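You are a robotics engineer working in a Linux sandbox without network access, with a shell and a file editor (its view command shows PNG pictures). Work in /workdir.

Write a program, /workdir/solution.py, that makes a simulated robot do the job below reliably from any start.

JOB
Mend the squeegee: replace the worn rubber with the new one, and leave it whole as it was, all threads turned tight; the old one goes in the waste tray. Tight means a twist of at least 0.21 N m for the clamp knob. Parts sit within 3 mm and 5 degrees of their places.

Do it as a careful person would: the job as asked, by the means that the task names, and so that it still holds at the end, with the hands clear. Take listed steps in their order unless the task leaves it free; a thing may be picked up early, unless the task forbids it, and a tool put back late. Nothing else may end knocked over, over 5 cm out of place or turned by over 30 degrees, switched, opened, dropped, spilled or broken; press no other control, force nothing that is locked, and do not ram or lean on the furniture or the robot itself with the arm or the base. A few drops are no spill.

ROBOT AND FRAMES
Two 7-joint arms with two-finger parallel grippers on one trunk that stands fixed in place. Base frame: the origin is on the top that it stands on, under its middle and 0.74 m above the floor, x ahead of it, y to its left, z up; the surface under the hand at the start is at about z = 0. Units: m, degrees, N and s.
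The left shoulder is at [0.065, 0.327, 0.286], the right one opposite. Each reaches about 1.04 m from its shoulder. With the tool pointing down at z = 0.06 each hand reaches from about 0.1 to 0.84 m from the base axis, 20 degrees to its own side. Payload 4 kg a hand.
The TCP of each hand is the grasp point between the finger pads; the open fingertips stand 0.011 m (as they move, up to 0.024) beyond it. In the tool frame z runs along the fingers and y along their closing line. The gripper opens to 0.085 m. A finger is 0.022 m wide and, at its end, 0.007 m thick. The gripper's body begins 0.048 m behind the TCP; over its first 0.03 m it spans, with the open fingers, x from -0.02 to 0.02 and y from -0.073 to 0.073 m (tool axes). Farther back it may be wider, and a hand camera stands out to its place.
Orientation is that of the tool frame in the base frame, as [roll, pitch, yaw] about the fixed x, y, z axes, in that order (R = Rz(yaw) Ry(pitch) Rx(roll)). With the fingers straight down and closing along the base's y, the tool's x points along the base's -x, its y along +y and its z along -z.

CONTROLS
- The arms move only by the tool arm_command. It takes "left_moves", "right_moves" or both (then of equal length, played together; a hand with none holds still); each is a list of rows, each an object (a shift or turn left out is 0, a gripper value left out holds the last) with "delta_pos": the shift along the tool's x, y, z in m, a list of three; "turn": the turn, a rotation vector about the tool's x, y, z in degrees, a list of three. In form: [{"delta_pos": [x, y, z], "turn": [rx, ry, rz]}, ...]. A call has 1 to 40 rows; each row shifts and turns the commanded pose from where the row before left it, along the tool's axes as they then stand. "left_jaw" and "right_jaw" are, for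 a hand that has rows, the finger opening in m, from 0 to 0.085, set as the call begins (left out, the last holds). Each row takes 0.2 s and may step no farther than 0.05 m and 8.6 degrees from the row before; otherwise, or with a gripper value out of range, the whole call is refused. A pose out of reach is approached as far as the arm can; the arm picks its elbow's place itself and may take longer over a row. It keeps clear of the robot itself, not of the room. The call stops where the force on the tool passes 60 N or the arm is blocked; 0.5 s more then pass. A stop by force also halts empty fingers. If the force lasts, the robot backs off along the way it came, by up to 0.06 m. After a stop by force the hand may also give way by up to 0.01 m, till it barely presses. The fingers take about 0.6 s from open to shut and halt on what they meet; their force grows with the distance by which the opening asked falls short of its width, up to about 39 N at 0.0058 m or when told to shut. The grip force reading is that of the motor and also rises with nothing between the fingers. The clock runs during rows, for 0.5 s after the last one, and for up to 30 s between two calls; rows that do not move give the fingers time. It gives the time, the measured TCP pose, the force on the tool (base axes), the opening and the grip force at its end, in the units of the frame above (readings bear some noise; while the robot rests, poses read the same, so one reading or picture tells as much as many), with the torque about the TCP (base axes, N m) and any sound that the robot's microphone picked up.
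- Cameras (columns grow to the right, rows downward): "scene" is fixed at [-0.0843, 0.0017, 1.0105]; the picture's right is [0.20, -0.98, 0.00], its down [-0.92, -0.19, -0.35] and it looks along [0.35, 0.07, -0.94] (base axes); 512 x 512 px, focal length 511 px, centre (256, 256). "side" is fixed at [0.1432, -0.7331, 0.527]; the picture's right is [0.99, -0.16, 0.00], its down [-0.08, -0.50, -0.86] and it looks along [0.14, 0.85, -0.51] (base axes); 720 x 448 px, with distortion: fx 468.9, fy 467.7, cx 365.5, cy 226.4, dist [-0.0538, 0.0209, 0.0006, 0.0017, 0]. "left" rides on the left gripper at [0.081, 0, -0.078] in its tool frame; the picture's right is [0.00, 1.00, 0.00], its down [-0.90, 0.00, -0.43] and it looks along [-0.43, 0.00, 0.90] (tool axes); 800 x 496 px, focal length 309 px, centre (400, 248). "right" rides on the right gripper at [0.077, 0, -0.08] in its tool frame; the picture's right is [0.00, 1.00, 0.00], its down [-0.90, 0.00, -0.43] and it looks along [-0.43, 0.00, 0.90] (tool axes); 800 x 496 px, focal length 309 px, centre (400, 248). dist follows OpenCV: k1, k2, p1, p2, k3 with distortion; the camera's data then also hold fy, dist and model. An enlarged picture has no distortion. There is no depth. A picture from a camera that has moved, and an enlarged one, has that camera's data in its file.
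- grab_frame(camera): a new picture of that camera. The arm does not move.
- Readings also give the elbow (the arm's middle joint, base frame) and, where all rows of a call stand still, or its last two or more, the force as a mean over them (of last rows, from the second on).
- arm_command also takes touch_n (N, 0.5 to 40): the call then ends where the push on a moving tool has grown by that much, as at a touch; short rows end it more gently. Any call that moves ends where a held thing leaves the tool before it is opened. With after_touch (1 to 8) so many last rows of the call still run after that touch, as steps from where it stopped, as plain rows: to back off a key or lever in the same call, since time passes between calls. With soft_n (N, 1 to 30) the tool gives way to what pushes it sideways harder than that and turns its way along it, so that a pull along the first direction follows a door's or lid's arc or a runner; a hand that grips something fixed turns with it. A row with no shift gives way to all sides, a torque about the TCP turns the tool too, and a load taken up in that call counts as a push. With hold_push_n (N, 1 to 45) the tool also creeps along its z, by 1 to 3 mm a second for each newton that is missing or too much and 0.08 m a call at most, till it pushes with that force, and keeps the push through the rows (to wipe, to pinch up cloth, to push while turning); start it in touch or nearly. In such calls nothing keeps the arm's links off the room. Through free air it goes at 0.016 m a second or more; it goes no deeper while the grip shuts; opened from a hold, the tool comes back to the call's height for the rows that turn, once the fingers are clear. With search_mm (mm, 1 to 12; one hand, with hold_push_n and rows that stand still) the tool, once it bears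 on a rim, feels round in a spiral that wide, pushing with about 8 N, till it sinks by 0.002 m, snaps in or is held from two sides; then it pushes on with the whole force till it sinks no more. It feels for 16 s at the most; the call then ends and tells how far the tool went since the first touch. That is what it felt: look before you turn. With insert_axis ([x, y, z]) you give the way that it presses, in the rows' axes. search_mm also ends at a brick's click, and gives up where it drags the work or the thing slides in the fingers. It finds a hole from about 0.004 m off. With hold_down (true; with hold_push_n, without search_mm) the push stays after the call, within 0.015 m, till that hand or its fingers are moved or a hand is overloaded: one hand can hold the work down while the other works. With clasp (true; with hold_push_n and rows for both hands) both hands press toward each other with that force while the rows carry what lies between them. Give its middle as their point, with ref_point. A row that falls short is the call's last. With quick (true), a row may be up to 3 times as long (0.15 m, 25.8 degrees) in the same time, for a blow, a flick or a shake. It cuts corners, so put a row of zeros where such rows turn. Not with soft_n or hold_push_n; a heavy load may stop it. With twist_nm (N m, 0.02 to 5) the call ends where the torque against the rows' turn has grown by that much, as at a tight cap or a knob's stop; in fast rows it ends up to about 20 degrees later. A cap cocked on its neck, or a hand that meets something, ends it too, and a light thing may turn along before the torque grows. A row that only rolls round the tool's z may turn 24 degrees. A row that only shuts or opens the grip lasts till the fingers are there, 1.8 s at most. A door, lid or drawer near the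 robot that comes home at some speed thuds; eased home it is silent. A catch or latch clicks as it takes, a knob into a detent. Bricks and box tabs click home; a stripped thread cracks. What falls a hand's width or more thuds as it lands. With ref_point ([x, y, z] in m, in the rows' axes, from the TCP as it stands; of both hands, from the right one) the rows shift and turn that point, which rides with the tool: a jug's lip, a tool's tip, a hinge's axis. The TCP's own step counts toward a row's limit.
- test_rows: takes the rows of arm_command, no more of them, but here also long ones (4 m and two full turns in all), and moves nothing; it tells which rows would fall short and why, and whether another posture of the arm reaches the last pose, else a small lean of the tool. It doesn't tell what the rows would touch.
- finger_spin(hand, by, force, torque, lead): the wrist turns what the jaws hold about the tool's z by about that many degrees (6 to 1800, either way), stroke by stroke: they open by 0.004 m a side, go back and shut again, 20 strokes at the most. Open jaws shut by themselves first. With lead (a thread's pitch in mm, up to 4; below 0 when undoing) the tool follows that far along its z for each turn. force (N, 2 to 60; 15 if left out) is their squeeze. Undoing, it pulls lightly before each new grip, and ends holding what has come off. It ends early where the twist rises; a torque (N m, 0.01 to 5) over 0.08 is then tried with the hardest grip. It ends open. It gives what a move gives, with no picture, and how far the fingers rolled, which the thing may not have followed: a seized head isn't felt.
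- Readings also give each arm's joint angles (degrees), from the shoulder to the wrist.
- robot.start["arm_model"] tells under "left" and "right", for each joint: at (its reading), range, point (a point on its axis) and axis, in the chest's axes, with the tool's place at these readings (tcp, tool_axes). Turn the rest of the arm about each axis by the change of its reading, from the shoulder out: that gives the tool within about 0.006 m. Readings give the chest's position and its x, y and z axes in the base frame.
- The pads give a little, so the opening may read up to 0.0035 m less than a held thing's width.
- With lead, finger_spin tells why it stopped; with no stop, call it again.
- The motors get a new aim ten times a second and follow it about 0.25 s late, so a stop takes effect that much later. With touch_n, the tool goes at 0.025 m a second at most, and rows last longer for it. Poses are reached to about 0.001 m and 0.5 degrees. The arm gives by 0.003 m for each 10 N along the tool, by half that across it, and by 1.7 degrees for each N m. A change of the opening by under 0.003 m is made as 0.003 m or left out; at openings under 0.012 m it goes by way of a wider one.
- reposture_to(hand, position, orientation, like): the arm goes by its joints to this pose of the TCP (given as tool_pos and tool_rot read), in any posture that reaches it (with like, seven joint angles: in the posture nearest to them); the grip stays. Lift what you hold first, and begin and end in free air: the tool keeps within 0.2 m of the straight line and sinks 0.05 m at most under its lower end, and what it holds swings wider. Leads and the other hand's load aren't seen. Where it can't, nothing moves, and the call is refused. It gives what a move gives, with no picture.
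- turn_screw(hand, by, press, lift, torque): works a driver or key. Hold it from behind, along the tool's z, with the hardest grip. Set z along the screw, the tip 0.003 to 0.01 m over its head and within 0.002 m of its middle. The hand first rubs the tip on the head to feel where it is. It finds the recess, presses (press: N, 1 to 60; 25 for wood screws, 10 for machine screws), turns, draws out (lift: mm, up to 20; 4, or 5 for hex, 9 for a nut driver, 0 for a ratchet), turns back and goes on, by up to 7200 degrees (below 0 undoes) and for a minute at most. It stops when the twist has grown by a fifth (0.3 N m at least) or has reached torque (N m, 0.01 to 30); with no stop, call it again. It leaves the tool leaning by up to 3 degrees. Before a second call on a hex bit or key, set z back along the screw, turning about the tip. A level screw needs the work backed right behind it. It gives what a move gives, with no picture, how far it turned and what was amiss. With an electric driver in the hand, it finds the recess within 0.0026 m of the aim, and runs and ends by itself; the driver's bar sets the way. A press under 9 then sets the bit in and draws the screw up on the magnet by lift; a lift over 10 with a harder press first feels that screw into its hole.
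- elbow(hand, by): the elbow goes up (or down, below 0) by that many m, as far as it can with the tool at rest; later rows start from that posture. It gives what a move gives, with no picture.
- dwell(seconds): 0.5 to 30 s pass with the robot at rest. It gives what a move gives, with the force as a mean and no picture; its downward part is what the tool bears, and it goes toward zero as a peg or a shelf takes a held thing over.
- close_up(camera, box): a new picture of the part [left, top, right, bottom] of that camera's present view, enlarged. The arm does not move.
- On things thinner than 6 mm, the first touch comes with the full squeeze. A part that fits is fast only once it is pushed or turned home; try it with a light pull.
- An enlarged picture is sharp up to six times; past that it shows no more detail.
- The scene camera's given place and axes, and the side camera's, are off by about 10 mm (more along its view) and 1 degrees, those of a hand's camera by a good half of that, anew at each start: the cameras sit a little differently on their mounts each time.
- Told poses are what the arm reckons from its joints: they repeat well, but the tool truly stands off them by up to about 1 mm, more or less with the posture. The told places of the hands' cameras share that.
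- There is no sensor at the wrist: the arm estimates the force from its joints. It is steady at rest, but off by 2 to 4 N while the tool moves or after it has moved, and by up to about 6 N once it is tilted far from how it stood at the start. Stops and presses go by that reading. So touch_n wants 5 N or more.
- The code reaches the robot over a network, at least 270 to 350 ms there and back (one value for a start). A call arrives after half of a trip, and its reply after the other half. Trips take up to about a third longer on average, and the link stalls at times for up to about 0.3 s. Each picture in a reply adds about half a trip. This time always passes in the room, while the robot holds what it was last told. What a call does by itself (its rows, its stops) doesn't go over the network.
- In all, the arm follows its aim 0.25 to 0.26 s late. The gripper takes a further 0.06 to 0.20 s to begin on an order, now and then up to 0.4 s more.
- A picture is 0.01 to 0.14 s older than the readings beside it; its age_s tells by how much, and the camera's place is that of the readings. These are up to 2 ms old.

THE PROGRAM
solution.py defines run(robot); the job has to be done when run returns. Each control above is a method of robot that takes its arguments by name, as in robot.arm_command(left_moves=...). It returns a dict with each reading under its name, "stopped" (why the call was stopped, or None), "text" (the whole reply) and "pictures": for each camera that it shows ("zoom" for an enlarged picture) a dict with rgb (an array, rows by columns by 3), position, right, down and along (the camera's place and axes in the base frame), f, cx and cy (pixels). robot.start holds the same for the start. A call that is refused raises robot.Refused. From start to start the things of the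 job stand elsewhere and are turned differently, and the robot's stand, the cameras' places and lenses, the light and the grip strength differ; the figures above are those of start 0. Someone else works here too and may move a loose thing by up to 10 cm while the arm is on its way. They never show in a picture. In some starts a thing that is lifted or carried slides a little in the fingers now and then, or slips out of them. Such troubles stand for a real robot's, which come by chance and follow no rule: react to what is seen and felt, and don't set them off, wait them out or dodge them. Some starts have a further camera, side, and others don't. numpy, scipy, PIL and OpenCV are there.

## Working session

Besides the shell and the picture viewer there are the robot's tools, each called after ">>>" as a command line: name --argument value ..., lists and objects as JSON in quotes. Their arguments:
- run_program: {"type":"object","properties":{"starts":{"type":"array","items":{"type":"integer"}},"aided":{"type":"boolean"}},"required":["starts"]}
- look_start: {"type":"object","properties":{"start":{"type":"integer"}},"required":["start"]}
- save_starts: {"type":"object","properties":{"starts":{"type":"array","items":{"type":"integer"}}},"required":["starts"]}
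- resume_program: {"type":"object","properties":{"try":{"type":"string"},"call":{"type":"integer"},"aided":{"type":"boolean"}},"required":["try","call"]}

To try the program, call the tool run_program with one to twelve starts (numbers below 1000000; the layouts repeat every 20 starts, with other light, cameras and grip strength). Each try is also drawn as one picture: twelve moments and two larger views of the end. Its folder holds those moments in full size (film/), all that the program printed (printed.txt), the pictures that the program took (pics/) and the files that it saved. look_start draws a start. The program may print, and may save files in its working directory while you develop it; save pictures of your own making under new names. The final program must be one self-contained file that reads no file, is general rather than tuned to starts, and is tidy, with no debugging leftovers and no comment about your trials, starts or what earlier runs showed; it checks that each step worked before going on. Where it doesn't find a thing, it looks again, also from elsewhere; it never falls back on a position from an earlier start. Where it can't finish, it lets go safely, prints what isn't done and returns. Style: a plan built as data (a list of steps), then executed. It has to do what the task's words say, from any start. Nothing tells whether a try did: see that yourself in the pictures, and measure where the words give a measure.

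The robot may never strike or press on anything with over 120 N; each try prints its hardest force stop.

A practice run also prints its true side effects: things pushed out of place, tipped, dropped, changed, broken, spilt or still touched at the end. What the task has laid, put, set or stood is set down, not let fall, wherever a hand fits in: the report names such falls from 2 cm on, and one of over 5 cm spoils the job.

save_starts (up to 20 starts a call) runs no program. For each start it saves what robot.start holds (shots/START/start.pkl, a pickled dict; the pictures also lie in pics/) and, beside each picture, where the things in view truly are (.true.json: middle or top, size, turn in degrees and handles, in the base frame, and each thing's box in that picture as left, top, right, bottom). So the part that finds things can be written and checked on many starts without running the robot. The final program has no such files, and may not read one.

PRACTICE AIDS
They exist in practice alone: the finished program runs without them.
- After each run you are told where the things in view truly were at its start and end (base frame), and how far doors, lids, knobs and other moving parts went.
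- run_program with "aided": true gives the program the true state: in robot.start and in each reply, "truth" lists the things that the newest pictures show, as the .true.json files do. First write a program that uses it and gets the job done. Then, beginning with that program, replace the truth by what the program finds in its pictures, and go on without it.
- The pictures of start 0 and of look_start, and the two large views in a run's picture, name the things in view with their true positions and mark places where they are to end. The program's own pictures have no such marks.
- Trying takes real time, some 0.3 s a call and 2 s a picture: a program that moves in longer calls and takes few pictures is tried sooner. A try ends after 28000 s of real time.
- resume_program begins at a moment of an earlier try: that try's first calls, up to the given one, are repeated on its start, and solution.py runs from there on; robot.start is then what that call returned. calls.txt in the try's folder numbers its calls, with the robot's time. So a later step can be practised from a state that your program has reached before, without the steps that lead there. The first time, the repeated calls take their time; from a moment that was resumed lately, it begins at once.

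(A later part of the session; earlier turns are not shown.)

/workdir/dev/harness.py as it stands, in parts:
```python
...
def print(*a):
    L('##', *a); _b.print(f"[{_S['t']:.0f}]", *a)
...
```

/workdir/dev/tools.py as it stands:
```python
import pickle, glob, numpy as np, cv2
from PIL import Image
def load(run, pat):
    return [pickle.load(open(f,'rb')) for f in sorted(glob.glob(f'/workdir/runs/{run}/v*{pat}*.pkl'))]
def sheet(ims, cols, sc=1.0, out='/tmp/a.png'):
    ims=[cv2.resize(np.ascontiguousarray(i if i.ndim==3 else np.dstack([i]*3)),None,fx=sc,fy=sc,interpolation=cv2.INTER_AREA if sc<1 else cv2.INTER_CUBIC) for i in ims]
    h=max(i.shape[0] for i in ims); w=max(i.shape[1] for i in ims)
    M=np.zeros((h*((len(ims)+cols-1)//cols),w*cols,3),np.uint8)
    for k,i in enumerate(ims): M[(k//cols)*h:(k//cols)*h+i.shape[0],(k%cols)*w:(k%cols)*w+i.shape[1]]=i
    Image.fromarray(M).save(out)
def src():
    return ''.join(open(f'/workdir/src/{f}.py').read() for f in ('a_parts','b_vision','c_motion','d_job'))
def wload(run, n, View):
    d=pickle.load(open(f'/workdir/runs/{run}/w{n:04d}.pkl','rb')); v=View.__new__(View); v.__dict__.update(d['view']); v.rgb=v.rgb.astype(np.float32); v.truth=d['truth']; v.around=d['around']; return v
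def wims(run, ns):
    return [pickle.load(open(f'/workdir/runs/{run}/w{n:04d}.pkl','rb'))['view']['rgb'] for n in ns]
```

View /workdir/start0/pics/000_scene.png

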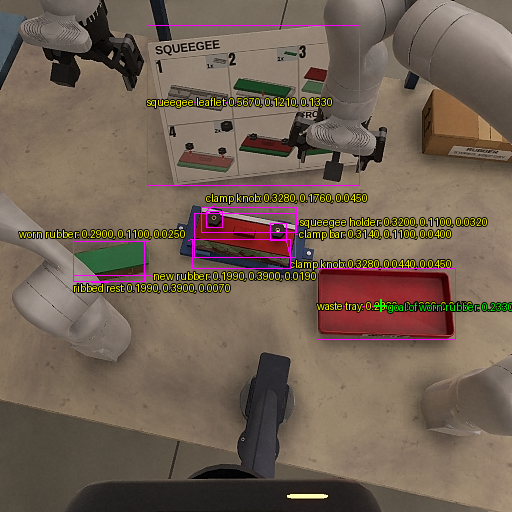

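```bash
cd /workdir/dev; cat > t7.py <<'E'
from tools import *
import json
ims=[]
for s in range(20):
    d=pickle.load(open(f'../shots/{s}/start.pkl','rb')); ims.append(d['pictures']['scene']['rgb'][60:440])
    T={t['name']:t for f in glob.glob(f'../shots/{s}/pics/*.true.json') for t in json.load(open(f))['things']}
    h=T['squeegee holder']; a=np.radians(h['yaw']); R=np.array([[np.cos(a),-np.sin(a)],[np.sin(a),np.cos(a)]])
    loc=lambda p:np.round((np.array(p[:2])-h['centre'][:2])@R*1000).astype(int).tolist()
    print(s,'H',h['centre'][:2],h['yaw'],'new',loc(T['new rubber']['centre']),round((T['new rubber']['yaw']-h['yaw']+90)%180-90),'tray',loc(T['waste']['top']),round((T['waste']['yaw']-h['yaw']+90)%180-90),'origin',loc([0,0]),'feet',loc([.065,.327]),loc([.065,-.327]))
sheet(ims,5,0.75)
E
python3 t7.py
```

```text
0 H [0.32, 0.11] -90.0 new [-280, -121] 24 tray [300, -87] 10 origin [110, -320] feet [-217, -255] [437, -255]
1 H [0.37, 0.01] -90.0 new [-307, -54] -23 tray [349, -15] -19 origin [10, -370] feet [-317, -305] [337, -305]
2 H [0.32, 0.06] -90.0 new [-249, -89] -22 tray [356, 71] 5 origin [60, -320] feet [-267, -255] [387, -255]
3 H [0.37, 0.11] -90.0 new [-325, -62] 11 tray [329, -121] -6 origin [110, -370] feet [-217, -305] [437, -305]
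4 H [0.37, -0.04] -90.0 new [-341, 22] 36 tray [336, -84] 32 origin [-40, -370] feet [-367, -305] [287, -305]
5 H [0.37, 0.01] -90.0 new [-315, -37] -22 tray [336, -95] -19 origin [10, -370] feet [-317, -305] [337, -305]
6 H [0.37, 0.06] -90.0 new [-287, -83] -29 tray [347, -82] -27 origin [60, -370] feet [-267, -305] [387, -305]
7 H [0.59, 0.02] 0.0 new [-233, -109] 10 tray [274, -109] -23 origin [-590, -20] feet [-525, 307] [-525, -347]
8 H [0.37, 0.06] -90.0 new [-303, -60] -25 tray [300, -55] 19 origin [60, -370] feet [-267, -305] [387, -305]
9 H [0.37, 0.01] -90.0 new [-268, -93] -14 tray [288, -112] 11 origin [10, -370] feet [-317, -305] [337, -305]
10 H [0.32, 0.01] -90.0 new [-280, -17] 8 tray [314, -112] -1 origin [10, -320] feet [-317, -255] [337, -255]
11 H [0.37, -0.09] -90.0 new [-321, -122] -9 tray [324, 85] 12 origin [-90, -370] feet [-417, -305] [237, -305]
12 H [0.37, -0.09] -90.0 new [-337, 23] -37 tray [325, -72] 3 origin [-90, -370] feet [-417, -305] [237, -305]
13 H [0.27, -0.04] -90.0 new [-242, -122] -6 tray [317, -3] -11 origin [-40, -270] feet [-367, -205] [287, -205]
14 H [0.22, -0.04] -90.0 new [-255, 42] 10 tray [315, 24] 1 origin [-40, -220] feet [-367, -155] [287, -155]
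15 H [0.32, -0.04] -90.0 new [-294, -101] 20 tray [359, 59] 33 origin [-40, -320] feet [-367, -255] [287, -255]
16 H [0.27, 0.06] -90.0 new [-280, -87] -2 tray [305, 47] -32 origin [60, -270] feet [-267, -205] [387, -205]
17 H [0.32, -0.04] -90.0 new [-325, -39] 13 tray [340, -78] 6 origin [-40, -320] feet [-367, -255] [287, -255]
18 H [0.32, 0.01] -90.0 new [-325, -43] 4 tray [328, 127] 32 origin [10, -320] feet [-317, -255] [337, -255]
19 H [0.37, -0.04] -90.0 new [-267, -37] -29 tray [264, -119] 19 origin [-40, -370] feet [-367, -305] [287, -305]
```

View /tmp/a.png

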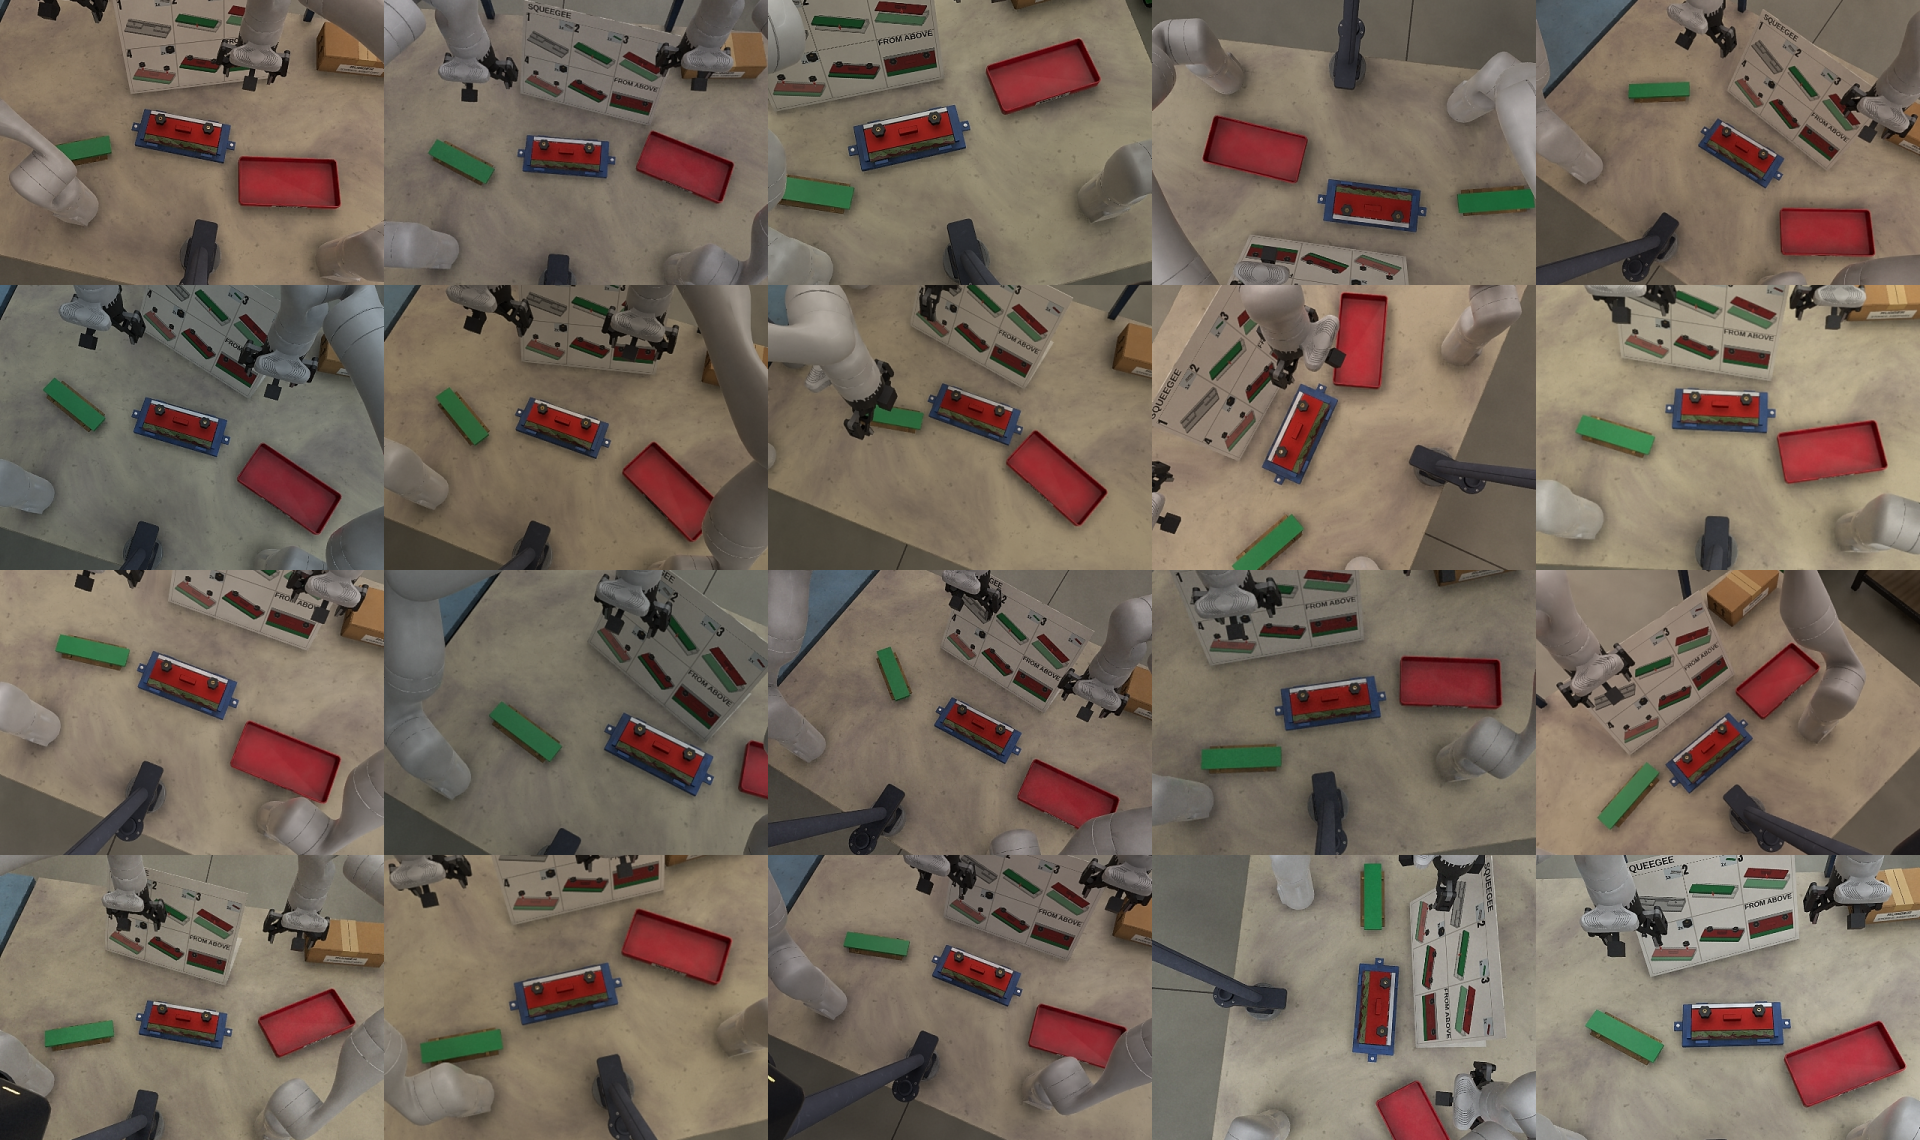

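```bash
cd /workdir/dev; ls ../runs/011_start0/w0* | tr '\n' ' '; ls ../runs/011_start7/w0* | tr '\n' ' '; python3 -c "
from tools import *
sheet(wims('011_start0',[193,228,247,251]),2,1.0)"; ls ../runs/009_start0 ../runs/010_start0 ../runs/010_start7 | tr '\n' ' '; grep -l "left the tool" ../runs/*/* 2>/dev/null
```

```text
../runs/011_start0/w0017.pkl ../runs/011_start0/w0020.pkl ../runs/011_start0/w0023.pkl ../runs/011_start0/w0026.pkl ../runs/011_start0/w0029.pkl ../runs/011_start0/w0041.pkl ../runs/011_start0/w0044.pkl ../runs/011_start0/w0047.pkl ../runs/011_start0/w0050.pkl ../runs/011_start0/w0053.pkl ../runs/011_start0/w0059.pkl ../runs/011_start0/w0061.pkl ../runs/011_start0/w0105.pkl ../runs/011_start0/w0109.pkl ../runs/011_start0/w0119.pkl ../runs/011_start0/w0121.pkl ../runs/011_start0/w0126.pkl ../runs/011_start0/w0128.pkl ../runs/011_start0/w0172.pkl ../runs/011_start0/w0176.pkl ../runs/011_start0/w0186.pkl ../runs/011_start0/w0188.pkl ../runs/011_start0/w0193.pkl ../runs/011_start0/w0199.pkl ../runs/011_start0/w0203.pkl ../runs/011_start0/w0211.pkl ../runs/011_start0/w0224.pkl ../runs/011_start0/w0228.pkl ../runs/011_start0/w0235.pkl ../runs/011_start0/w0243.pkl ../runs/011_start0/w0247.pkl ../runs/011_start0/w0251.pkl ../runs/011_start0/w0255.pkl ../runs/011_start0/w0258.pkl ../runs/011_start0/w0262.pkl ../runs/011_start0/w0266.pkl ../runs/011_start0/w0269.pkl ../runs/011_start0/w0273.pkl ../runs/011_start0/w0277.pkl ../runs/011_start0/w0280.pkl ../runs/011_start0/w0284.pkl ../runs/011_start0/w0288.pkl ../runs/011_start0/w0291.pkl ../runs/011_start0/w0295.pkl ../runs/011_start0/w0299.pkl ../runs/011_start0/w0302.pkl ../runs/011_start0/w0306.pkl ../runs/011_start0/w0310.pkl ../runs/011_start0/w0313.pkl ../runs/011_start0/w0317.pkl ../runs/011_start0/w0321.pkl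 ../runs/011_start7/w0016.pkl ../runs/011_start7/w0019.pkl ../runs/011_start7/w0022.pkl ../runs/011_start7/w0025.pkl ../runs/011_start7/w0028.pkl ../runs/011_start7/w0033.pkl ../runs/011_start7/w0035.pkl ../runs/011_start7/w0079.pkl ../runs/011_start7/w0083.pkl ../runs/011_start7/w0093.pkl ../runs/011_start7/w0095.pkl ../runs/011_start7/w0100.pkl ../runs/011_start7/w0102.pkl ../runs/011_start7/w0146.pkl ../runs/011_start7/w0150.pkl ../runs/011_start7/w0160.pkl ../runs/011_start7/w0162.pkl ../runs/011_start7/w0167.pkl ../runs/011_start7/w0174.pkl ../runs/011_start7/w0182.pkl ../runs/011_start7/w0186.pkl ../runs/011_start7/w0200.pkl ../runs/011_start7/w0202.pkl ../runs/011_start7/w0214.pkl ../runs/011_start7/w0226.pkl ../runs/011_start7/w0238.pkl ../runs/011_start7/w0250.pkl ../runs/011_start7/w0262.pkl ../runs/009_start0: calls.txt film film.png pics printed.txt solution.py v000_cal.pkl v001_cal.pkl v002_cal.pkl v003_cal.pkl v004_cal.pkl v005_cal.pkl v006_cal.pkl v007_cal.pkl v008_cal.pkl v009_cal.pkl v010_knob_on.pkl v011_knob_held.pkl v012_knob_on.pkl v013_knob_held.pkl v014_no_knobs.pkl v015_before_clamp.pkl v016_near_clamp.pkl v017_held_clamp.pkl v018_over_clamp.pkl v019_after_clamp.pkl v020_before_worn.pkl v021_near_worn.pkl v022_held_worn.pkl v023_over_worn.pkl v024_after_worn.pkl v025_before_new.pkl v026_near_new.pkl v027_held_new.pkl v028_over_new.pkl v029_after_new.pkl v030_before_clamp.pkl v031_near_clamp.pkl v032_held_clamp.pkl v033_over_clamp.pkl v034_after_clamp.pkl v035_stud.pkl v036_knob_lies.pkl v037_knob_over.pkl v038_knob_down.pkl v039_stud.pkl v040_knob_lies.pkl v041_knob_over.pkl v042_knob_down.pkl  ../runs/010_start0: calls.txt film film.png log.txt pics printed.txt solution.py  ../runs/010_start7: calls.txt film film.png log.txt pics printed.txt solution.py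 ../runs/009_start7/printed.txt
../runs/011_start0/log.txt
../runs/011_start0/printed.txt
../runs/011_start7/log.txt
../runs/011_start7/printed.txt
```

View /tmp/a.png

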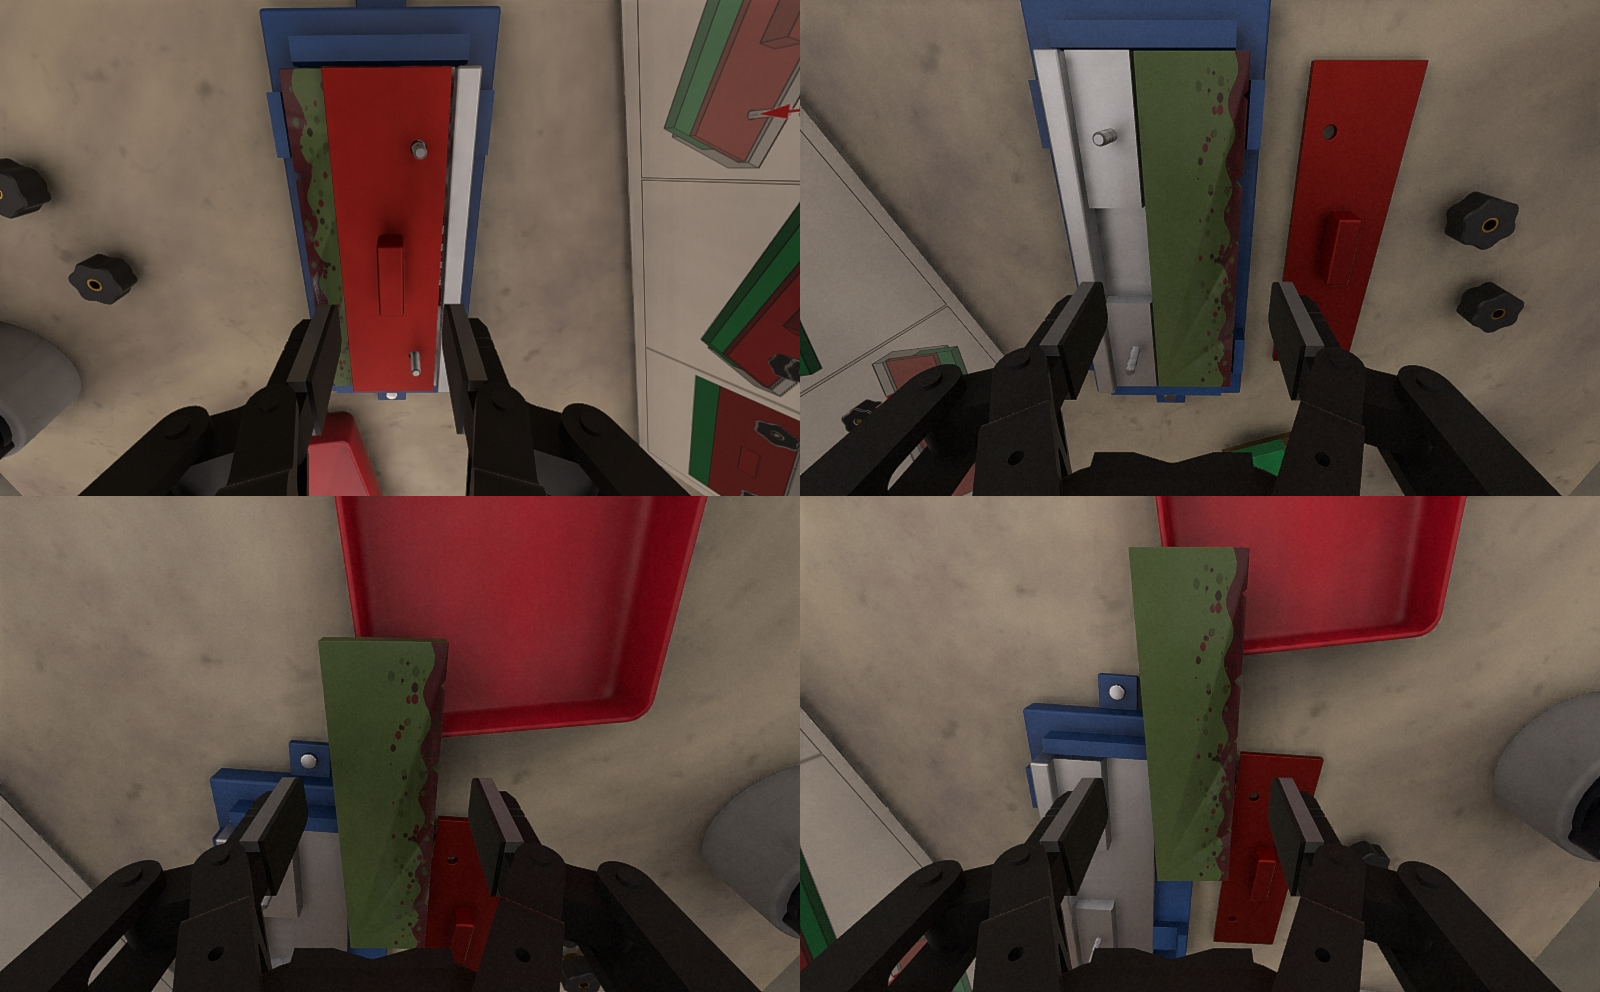

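```bash
cd /workdir; python3 - <<'E'
import json,glob
seen={}
for s in range(20):
  for f in glob.glob(f'shots/{s}/pics/*.true.json'):
    for t in json.load(open(f))['things']:
        seen.setdefault(t['name'],t)
for n,t in seen.items(): print(n,{k:v for k,v in t.items() if k not in('name','box')})
E
grep -n "left the tool" -B6 -A8 runs/009_start7/printed.txt | cut -c1-220 | head -60; ls runs/009_start7 | tr '\n' ' '; cp -r src dev/src_v1
```

```text
new rubber {'centre': [0.199, 0.39, 0.019], 'size': [0.2, 0.05, 0.01], 'yaw': -66.0, 'tilt': 0, 'foot_top_z': [0.014, 0.024]}
clamp bar {'centre': [0.314, 0.11, 0.04], 'size': [0.2, 0.057, 0.021], 'yaw': -90.0, 'tilt': 0, 'foot_top_z': [0.029, 0.05]}
clamp knob {'centre': [0.328, 0.176, 0.045], 'size': [0.031, 0.03, 0.021], 'yaw': -90.0, 'tilt': 0, 'foot_top_z': [0.034, 0.055]}
worn rubber {'centre': [0.29, 0.11, 0.025], 'size': [0.2, 0.05, 0.01], 'yaw': -90.0, 'tilt': 0, 'foot_top_z': [0.02, 0.029]}
waste {'top': [0.233, -0.19, 0.004], 'size': [0.254, 0.124], 'yaw': -80.0}
squeegee holder {'centre': [0.32, 0.11, 0.032], 'size': [0.2, 0.07, 0.035], 'yaw': -90.0, 'tilt': 0, 'foot_top_z': [0.014, 0.049]}
squeegee leaflet {'centre': [0.567, 0.121, 0.133], 'size': [0.42, 0.193, 0.265], 'yaw': -71.0, 'tilt': 0, 'foot_top_z': [0.0, 0.265]}
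waste tray {'centre': [0.233, -0.19, 0.015], 'size': [0.26, 0.13, 0.03], 'yaw': -80.0, 'tilt': 0, 'foot_top_z': [0.0, 0.03]}
ribbed rest {'centre': [0.199, 0.39, 0.007], 'size': [0.17, 0.07, 0.014], 'yaw': -66.0, 'tilt': 0, 'foot_top_z': [0.0, 0.014]}
carton {'centre': [0.72, -0.45, 0.04], 'size': [0.24, 0.12, 0.08], 'yaw': -85.0, 'tilt': 0, 'foot_top_z': [0.0, 0.08]}
63-  held clamp knob 709.4 [ 0.7452 -0.1338  0.0323] [-7.3  0.9 17.  92. ] [0.739, -0.136, 0.015] 6.0 0.0353
64-!! right 710.9 [ 0.746 -0.134  0.085] -177.1250163489018 [ 0.7416 -0.1354  0.0786] [-179.7, -1.9, 13.7] [4.9, 74.8, -56.3, 31.6, 53.8, 84.8, -17.1] 
65-!! right 713.3 [0.523 0.028 0.085] -177.1250163489018 [ 0.4959 -0.0163  0.0794] [-179.7, -2.1, 13.6] [6.1, 58.2, -58.6, 86.2, 54.5, 64.7, -62.0] 
66-!! right 714.7 [0.523 0.028 0.083] -177.1250163489018 [0.5142 0.0329 0.0827] [-179.7, -1.9, 13.7] [12.9, 61.2, -57.1, 75.1, 52.9, 69.1, -59.2] 
67-knob at [0.5238 0.029  0.0811]
68-the right tool went since the first touch: [-0.0092, -0.0053, -0.0198] | stopped in row 3 (right hand): it sank and bears again, or is held from two sides; the commanded pose is now the measured one [0.5149 0.0238 0.0
69:roll stopped in row 7 (right hand): the held thing left the tool; the commanded pose is now the measured one
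70-down [0.5126 0.0339 0.0609] (array([0.748, 0.027, 0.013]), -112.0, 41)
71-TQ [(0.08, -112.0), (0.08, -112.0), (0.1, -112.0), (0.07, -112.0), (0.07, -112.0), (0.08, -112.0), (0.05, -112.0), (0.09, -112.0), (0.18, -112.0), (0.1, -112.0), (0.11, -112.0), (0.14, -112.0), (0.18, -112.0), (0.27, 
72-!! right 949.4 [0.523 0.028 0.12 ] -177.1250163489018 [0.5147 0.0405 0.1266] [-179.9, -2.4, 31.4] [10.3, 65.3, -73.3, 71.8, 62.8, 81.5, -45.5] 
73-!! right 951.5 [0.5147 0.0405 0.33  ] -177.1250163489018 [0.508  0.0358 0.3293] [-179.9, -2.4, 31.4] [16.2, 52.3, -77.6, 48.9, 54.8, 103.8, -34.4] 
74-!! right 955.0 [ 0.33 -0.42  0.33] -90 [ 0.5701 -0.4505  0.3209] [177.5, -0.5, 118.7] [-43.9, 62.8, -108.2, 64.2, 70.5, 114.2, 89.2] 
75-real 1035.528246641159
calls.txt film film.png pics printed.txt solution.py v000_cal.pkl v001_cal.pkl v002_cal.pkl v003_cal.pkl v004_cal.pkl v005_knob_on.pkl v006_knob_held.pkl v007_knob_on.pkl v008_knob_held.pkl v009_no_knobs.pkl v010_before_clamp.pkl v011_near_clamp.pkl v012_held_clamp.pkl v013_over_clamp.pkl v014_after_clamp.pkl v015_before_worn.pkl v016_near_worn.pkl v017_held_worn.pkl v018_over_worn.pkl v019_after_worn.pkl v020_before_new.pkl v021_near_new.pkl v022_held_new.pkl v023_over_new.pkl v024_after_new.pkl v025_before_clamp.pkl v026_near_clamp.pkl v027_held_clamp.pkl v028_over_clamp.pkl v029_after_clamp.pkl v030_stud.pkl v031_knob_lies.pkl v032_knob_over.pkl v033_knob_down.pkl v034_stud.pkl v035_knob_lies.pkl v036_knob_over.pkl v037_knob_down.pkl 
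```

```bash
cd /workdir; cut -c1-170 runs/009_start7/printed.txt | head -64; python3 - <<'E'
import json,glob,numpy as np
for s in range(20):
    T={t['name']:t for f in glob.glob(f'shots/{s}/pics/*.true.json') for t in json.load(open(f))['things']}
    h=T['squeegee holder']; a=np.radians(h['yaw']); R=np.array([[np.cos(a),-np.sin(a)],[np.sin(a),np.cos(a)]])
    l=T['squeegee leaflet']; b=np.radians(l['yaw']); Q=np.array([[np.cos(b),-np.sin(b)],[np.sin(b),np.cos(b)]])
    c=np.array([[-.21,-.0965],[.21,-.0965],[.21,.0965]])@Q.T+l['centre'][:2]
    print(s,np.round((c-h['centre'][:2])@R*1000).astype(int).tolist(), l['size'])
E
```

```text
!! left 4.4 [0.33 0.42 0.33] 90 [0.3317 0.4148 0.3292] [179.5, 1.0, -90.4] [-20.7, -2.8, -4.1, 105.2, 0.9, 77.8, 106.8] 
unscrewed 157.9 [0.6566 0.0281 0.0693] (array([0.655, 0.029, 0.05 ]), -121.0, 0)
spin 168.9 [0.6562 0.0281 0.0697] -184.10000000000002 fingers rolled: -120.0 | strokes: 2 (array([0.655, 0.028, 0.051]), -2.0, 0)
spin 181.3 [0.6565 0.0287 0.0754] -183.89999999999998 fingers rolled: -120.0 | strokes: 2 | stopped: it has come off its thread and is still held (array([0.655, 0.029, 0.
  held clamp knob 183.5 [0.6562 0.0284 0.0813] [-1.3 -0.6 19.3  0. ] [0.655, 0.029, 0.062] 118.0 0.0309
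laid at -0.0013999999999999985
unscrewed 310.2 [0.5231 0.0283 0.0685] (array([0.523, 0.028, 0.05 ]), -117.0, 0)
spin 321.2 [0.5237 0.0276 0.0693] -176.9 fingers rolled: -120.0 | strokes: 2 (array([0.523, 0.028, 0.051]), 3.0, 0)
spin 333.5 [0.5239 0.0275 0.0743] -176.9 fingers rolled: -120.0 | strokes: 2 | stopped: it has come off its thread and is still held (array([0.523, 0.028, 0.056]), 123.0,
  held clamp knob 335.7 [0.524  0.0278 0.0831] [-1.1 -0.2 19.1  0. ] [0.523, 0.028, 0.064] 123.0 0.0309
!! right 339.9 [ 0.72  -0.105  0.039] -176.9 [ 0.7236 -0.1037  0.0578] [-179.6, -1.0, 3.2] [27.8, 69.8, 34.9, 36.8, -33.4, 78.5, -4.1] 
  SLID clamp knob 339.9 [ 0.7236 -0.1037  0.0578] [-0.9 -0.6 16.8  1. ] [0.723, -0.103, 0.041] 122.0 0.0309
laid at 0.025300000000000003
  held clamp bar 354.0 [0.5888 0.0134 0.0618] [ 0.2  0.4 21.8  0. ] [0.589, 0.013, 0.04] 0.0 0.0141
!! right 361.7 [ 0.49  -0.105  0.04 ] -180.0 [ 0.4924 -0.1045  0.0456] [-179.8, 0.2, 0.1] [48.1, 46.1, 33.5, 98.1, -33.7, 46.4, 1.3] 
  SLID clamp bar 361.7 [ 0.4924 -0.1045  0.0456] [ 0.7  0.6 21.6  8. ] [0.493, -0.105, 0.024] 0.0 0.0141
laid at 0.013999999999999999
tray [ 0.864 -0.089  0.004] [ 0.864 -0.089  0.004]
  held worn rubber 377.1 [ 0.589  -0.0105  0.0431] [ 0.  -0.5 18.1  0. ] [0.589, -0.01, 0.025] 0.0 0.0481
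!! right 382.1 [ 0.864 -0.089  0.09 ] -203.0 [ 0.733  -0.0527  0.0897] [-179.8, -0.2, -12.2] [23.1, 79.8, 40.7, 2.2, -40.5, 98.3, -33.9] right hand out of reach, approach
  SLID worn rubber 382.1 [ 0.733  -0.0527  0.0897] [ 1.   0.2 23.7  0. ] [0.734, -0.053, 0.066] -12.0 0.0481
!! right 383.7 [ 0.864 -0.089  0.06 ] -203.0 [ 0.7347 -0.0533  0.0891] [-179.7, -0.4, -12.1] [22.8, 80.0, 40.7, 1.5, -40.6, 98.3, -34.0] right hand out of reach, approach
!! right 385.3 [ 0.864 -0.089  0.06 ] -203.0 [ 0.7362 -0.0536  0.0889] [-179.6, -0.6, -12.1] [22.7, 80.2, 40.7, 1.2, -40.6, 98.2, -34.0] right hand out of reach, approach
!! right 387.4 [ 0.864  -0.089   0.0345] -203.0 [ 0.7379 -0.0542  0.088 ] [-179.5, -0.8, -12.1] [22.9, 79.9, 41.5, 2.3, -41.3, 97.5, -33.5] right hand out of reach, appro
!! right 391.6 [ 0.864  -0.089   0.0205] -203.0 [ 0.7448 -0.0568  0.0818] [-179.2, -1.6, -12.1] [22.6, 80.5, 47.9, 1.8, -47.5, 96.5, -33.4] right hand out of reach, appro
laid at 0.0553
!! right 394.5 [ 0.864 -0.089  0.11 ] -203.0 [ 0.7464 -0.0574  0.0814] [-179.0, -1.8, -12.1] [22.4, 80.7, 47.9, 1.4, -47.6, 96.4, -33.5] right hand out of reach, approach
!! right 400.5 [ 0.357 -0.089  0.12 ] -170.0 [ 0.3696 -0.162   0.1073] [-179.9, -1.9, 20.8] [63.3, 27.8, 47.2, 123.7, -32.9, 39.4, 27.0] 
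!! right 403.3 [ 0.356  -0.088   0.0715] -170.0 [ 0.3436 -0.0919  0.0717] [-179.8, -1.9, 20.8] [70.9, 34.0, 42.7, 122.3, -39.7, 36.0, 20.4] 
  held new rubber 409.6 [ 0.3571 -0.0874  0.0376] [-1.5 -0.7 18.6  0. ] [0.356, -0.087, 0.019] 10.0 0.0527
  SLID new rubber 411.2 [ 0.3555 -0.0875  0.0904] [-1.8 -0.9 18.4 10. ] [0.354, -0.087, 0.072] 11.0 0.0525
!! right 414.4 [ 0.589  -0.0103  0.09  ] -180.0 [0.57   0.0328 0.0982] [-179.5, -2.1, 10.9] [55.1, 57.3, 45.2, 65.1, -39.4, 69.8, -1.4] 
!! right 416.3 [ 0.589  -0.0103  0.0665] -180.0 [ 0.5974 -0.0057  0.0675] [-179.7, -2.0, 10.9] [50.1, 59.6, 43.5, 65.8, -40.1, 66.8, 3.3] 
  SLID new rubber 416.3 [ 0.5974 -0.0057  0.0675] [-1.9 -0.9 19.4  5. ] [0.596, -0.005, 0.048] 5.0 0.0504
  SLID new rubber 419.2 [ 0.5906 -0.0116  0.052 ] [-2.1 -0.8 19.   2. ] [0.589, -0.011, 0.033] 5.0 0.0504
laid at 0.009499999999999995
!! right 426.2 [ 0.486 -0.121  0.12 ] -180.0 [ 0.5079 -0.1414  0.1147] [-179.5, -2.0, 10.8] [51.2, 40.7, 45.9, 98.0, -35.7, 54.5, 19.2] 
!! right 428.1 [ 0.486 -0.121  0.067] -174.0 [ 0.4849 -0.1248  0.0668] [-179.7, -1.9, 16.7] [51.6, 43.2, 40.6, 103.0, -38.2, 46.3, 24.7] 
!! right 432.1 [ 0.486 -0.121  0.032] -174.0 [ 0.4876 -0.1199  0.0374] [-179.3, -1.8, 16.7] [50.3, 46.5, 38.5, 103.0, -41.8, 43.6, 27.1] 
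  held clamp bar 434.8 [ 0.4879 -0.1202  0.0348] [ 1.6 -0.3 19.9  2. ] [0.49, -0.119, 0.015] 17.0 0.0141
!! right 436.3 [ 0.486 -0.121  0.09 ] -174.0 [ 0.4836 -0.122   0.0848] [-179.7, -2.2, 16.7] [52.9, 41.3, 41.8, 102.6, -36.6, 48.0, 23.1] 
!! right 438.8 [0.59  0.013 0.09 ] -180.0 [0.5632 0.03   0.0943] [-179.5, -1.8, 11.0] [55.2, 56.6, 44.0, 67.0, -38.6, 68.5, -1.2] 
!! right 439.9 [0.59  0.013 0.085] -180.0 [0.5918 0.0188 0.0849] [-179.3, -1.7, 11.1] [51.1, 59.1, 42.9, 62.3, -38.8, 69.7, -0.2] 
!! right 442.8 [0.59  0.013 0.069] -180.0 [0.5936 0.0133 0.0796] [-179.0, -2.4, 11.1] [50.8, 58.8, 42.4, 64.2, -39.0, 67.6, 0.9] 
laid at 0.018500000000000003
!! right 449.5 [0.656 0.027 0.1  ] -183.8654666874806 [0.6548 0.0394 0.1011] [-179.7, -1.9, 7.3] [42.6, 67.3, 41.8, 36.3, -38.1, 82.6, -11.9] 
!! right 452.0 [ 0.65  -0.105  0.1  ] -183.8654666874806 [ 0.677  -0.103   0.0994] [-179.3, -2.0, 7.1] [35.6, 60.4, 41.7, 54.8, -37.5, 73.8, 5.8] 
!! right 453.9 [ 0.65  -0.105  0.05 ] -183.8654666874806 [ 0.6528 -0.1101  0.0484] [-179.6, -2.0, 7.0] [38.3, 61.1, 41.6, 65.3, -40.1, 64.9, 10.1] 
  held clamp knob 458.7 [ 0.6504 -0.1042  0.0303] [-1.  -0.1 19.3  0. ] [0.65, -0.104, 0.011] 117.0 0.0296
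!! right 462.7 [0.656 0.027 0.085] -183.8654666874806 [0.6303 0.0256 0.0861] [-179.5, -1.9, 7.0] [46.6, 63.6, 42.6, 50.1, -38.7, 75.2, -7.3] 
!! right 463.8 [0.656 0.027 0.083] -183.8654666874806 [0.6542 0.0309 0.0846] [-179.6, -1.9, 7.0] [43.1, 67.2, 42.0, 40.4, -38.7, 79.5, -10.0] 
!! right 465.1 [0.656 0.027 0.083] -183.8654666874806 [0.6575 0.0291 0.0846] [-179.4, -2.0, 7.0] [42.6, 67.4, 41.9, 40.0, -38.8, 79.5, -9.8] 
knob at [0.6578 0.0282 0.0854]
the right tool went since the first touch: [0.0012, -0.0038, 0.0001] [0.6591 0.0249 0.0845]
down [0.6568 0.0242 0.0735] (array([0.748, 0.027, 0.013]), -112.0, 41)
TQ [(0.03, -112.0), (-0.05, -112.0), (0.17, -112.0), (0.05, -112.0), (0.05, -112.0), (0.06, -112.0), (-0.02, -112.0), (0.06, -112.0), (0.05, -112.0), (-0.02, -112.0), (0.
!! right 696.8 [0.656 0.027 0.12 ] -183.8654666874806 [0.6519 0.0254 0.1152] [-179.5, -2.0, 7.0] [18.1, 69.7, -55.2, 37.8, 51.4, 85.1, -41.3] 
!! right 698.5 [0.524 0.027 0.1  ] -177.1250163489018 [0.5266 0.0023 0.0956] [-179.8, -2.2, 13.7] [8.6, 59.8, -58.6, 76.9, 53.1, 69.7, -57.2] 
!! right 701.5 [ 0.72  -0.105  0.1  ] -177.1250163489018 [ 0.7355 -0.0655  0.1058] [-179.8, -1.9, 13.7] [16.0, 76.6, -55.3, 16.2, 53.6, 92.1, -15.5] 
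MOVED knob [ 0.72  -0.105  0.032] [ 0.746 -0.134  0.015]
!! right 703.9 [ 0.746 -0.134  0.05 ] -177.1250163489018 [ 0.7632 -0.1307  0.0563] [-179.3, -2.3, 13.5] [9.0, 79.5, -54.3, 19.8, 52.8, 86.4, -11.4] 
!! right 705.0 [ 0.746 -0.134  0.05 ] -177.1250163489018 [ 0.7481 -0.1365  0.0493] [-179.4, -2.5, 13.5] [4.3, 77.5, -57.4, 31.9, 55.8, 82.1, -17.4] 
  held clamp knob 709.4 [ 0.7452 -0.1338  0.0323] [-7.3  0.9 17.  92. ] [0.739, -0.136, 0.015] 6.0 0.0353
!! right 710.9 [ 0.746 -0.134  0.085] -177.1250163489018 [ 0.7416 -0.1354  0.0786] [-179.7, -1.9, 13.7] [4.9, 74.8, -56.3, 31.6, 53.8, 84.8, -17.1] 
0 [[-178, 87], [219, 224], [156, 407]] [0.42, 0.193, 0.265]
1 [[-165, 187], [248, 107], [285, 297]] [0.42, 0.193, 0.265]
2 [[-304, 130], [116, 123], [120, 316]] [0.42, 0.193, 0.265]
3 [[-105, 113], [315, 106], [319, 299]] [0.42, 0.193, 0.265]
4 [[-159, 150], [256, 84], [287, 274]] [0.42, 0.193, 0.265]
5 [[-228, 265], [169, 128], [232, 311]] [0.42, 0.193, 0.265]
6 [[-200, 152], [207, 253], [160, 440]] [0.42, 0.193, 0.265]
7 [[-299, 198], [114, 118], [151, 308]] [0.42, 0.193, 0.265]
8 [[-136, 111], [283, 82], [296, 275]] [0.42, 0.193, 0.265]
9 [[-283, 133], [134, 82], [157, 273]] [0.42, 0.193, 0.265]
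10 [[-145, 202], [275, 202], [275, 396]] [0.42, 0.193, 0.265]
11 [[-309, 189], [94, 73], [147, 259]] [0.42, 0.193, 0.265]
12 [[-260, 195], [157, 144], [180, 335]] [0.42, 0.193, 0.265]
13 [[-305, 139], [115, 154], [109, 347]] [0.42, 0.193, 0.265]
14 [[-189, 141], [231, 134], [235, 327]] [0.42, 0.193, 0.265]
15 [[-312, 208], [103, 142], [134, 332]] [0.42, 0.193, 0.265]
16 [[-100, 206], [320, 213], [316, 406]] [0.42, 0.193, 0.265]
17 [[-175, 134], [245, 141], [241, 334]] [0.42, 0.193, 0.265]
18 [[-320, 63], [98, 107], [78, 299]] [0.42, 0.193, 0.265]
19 [[-214, 131], [192, 240], [142, 427]] [0.42, 0.193, 0.265]
```

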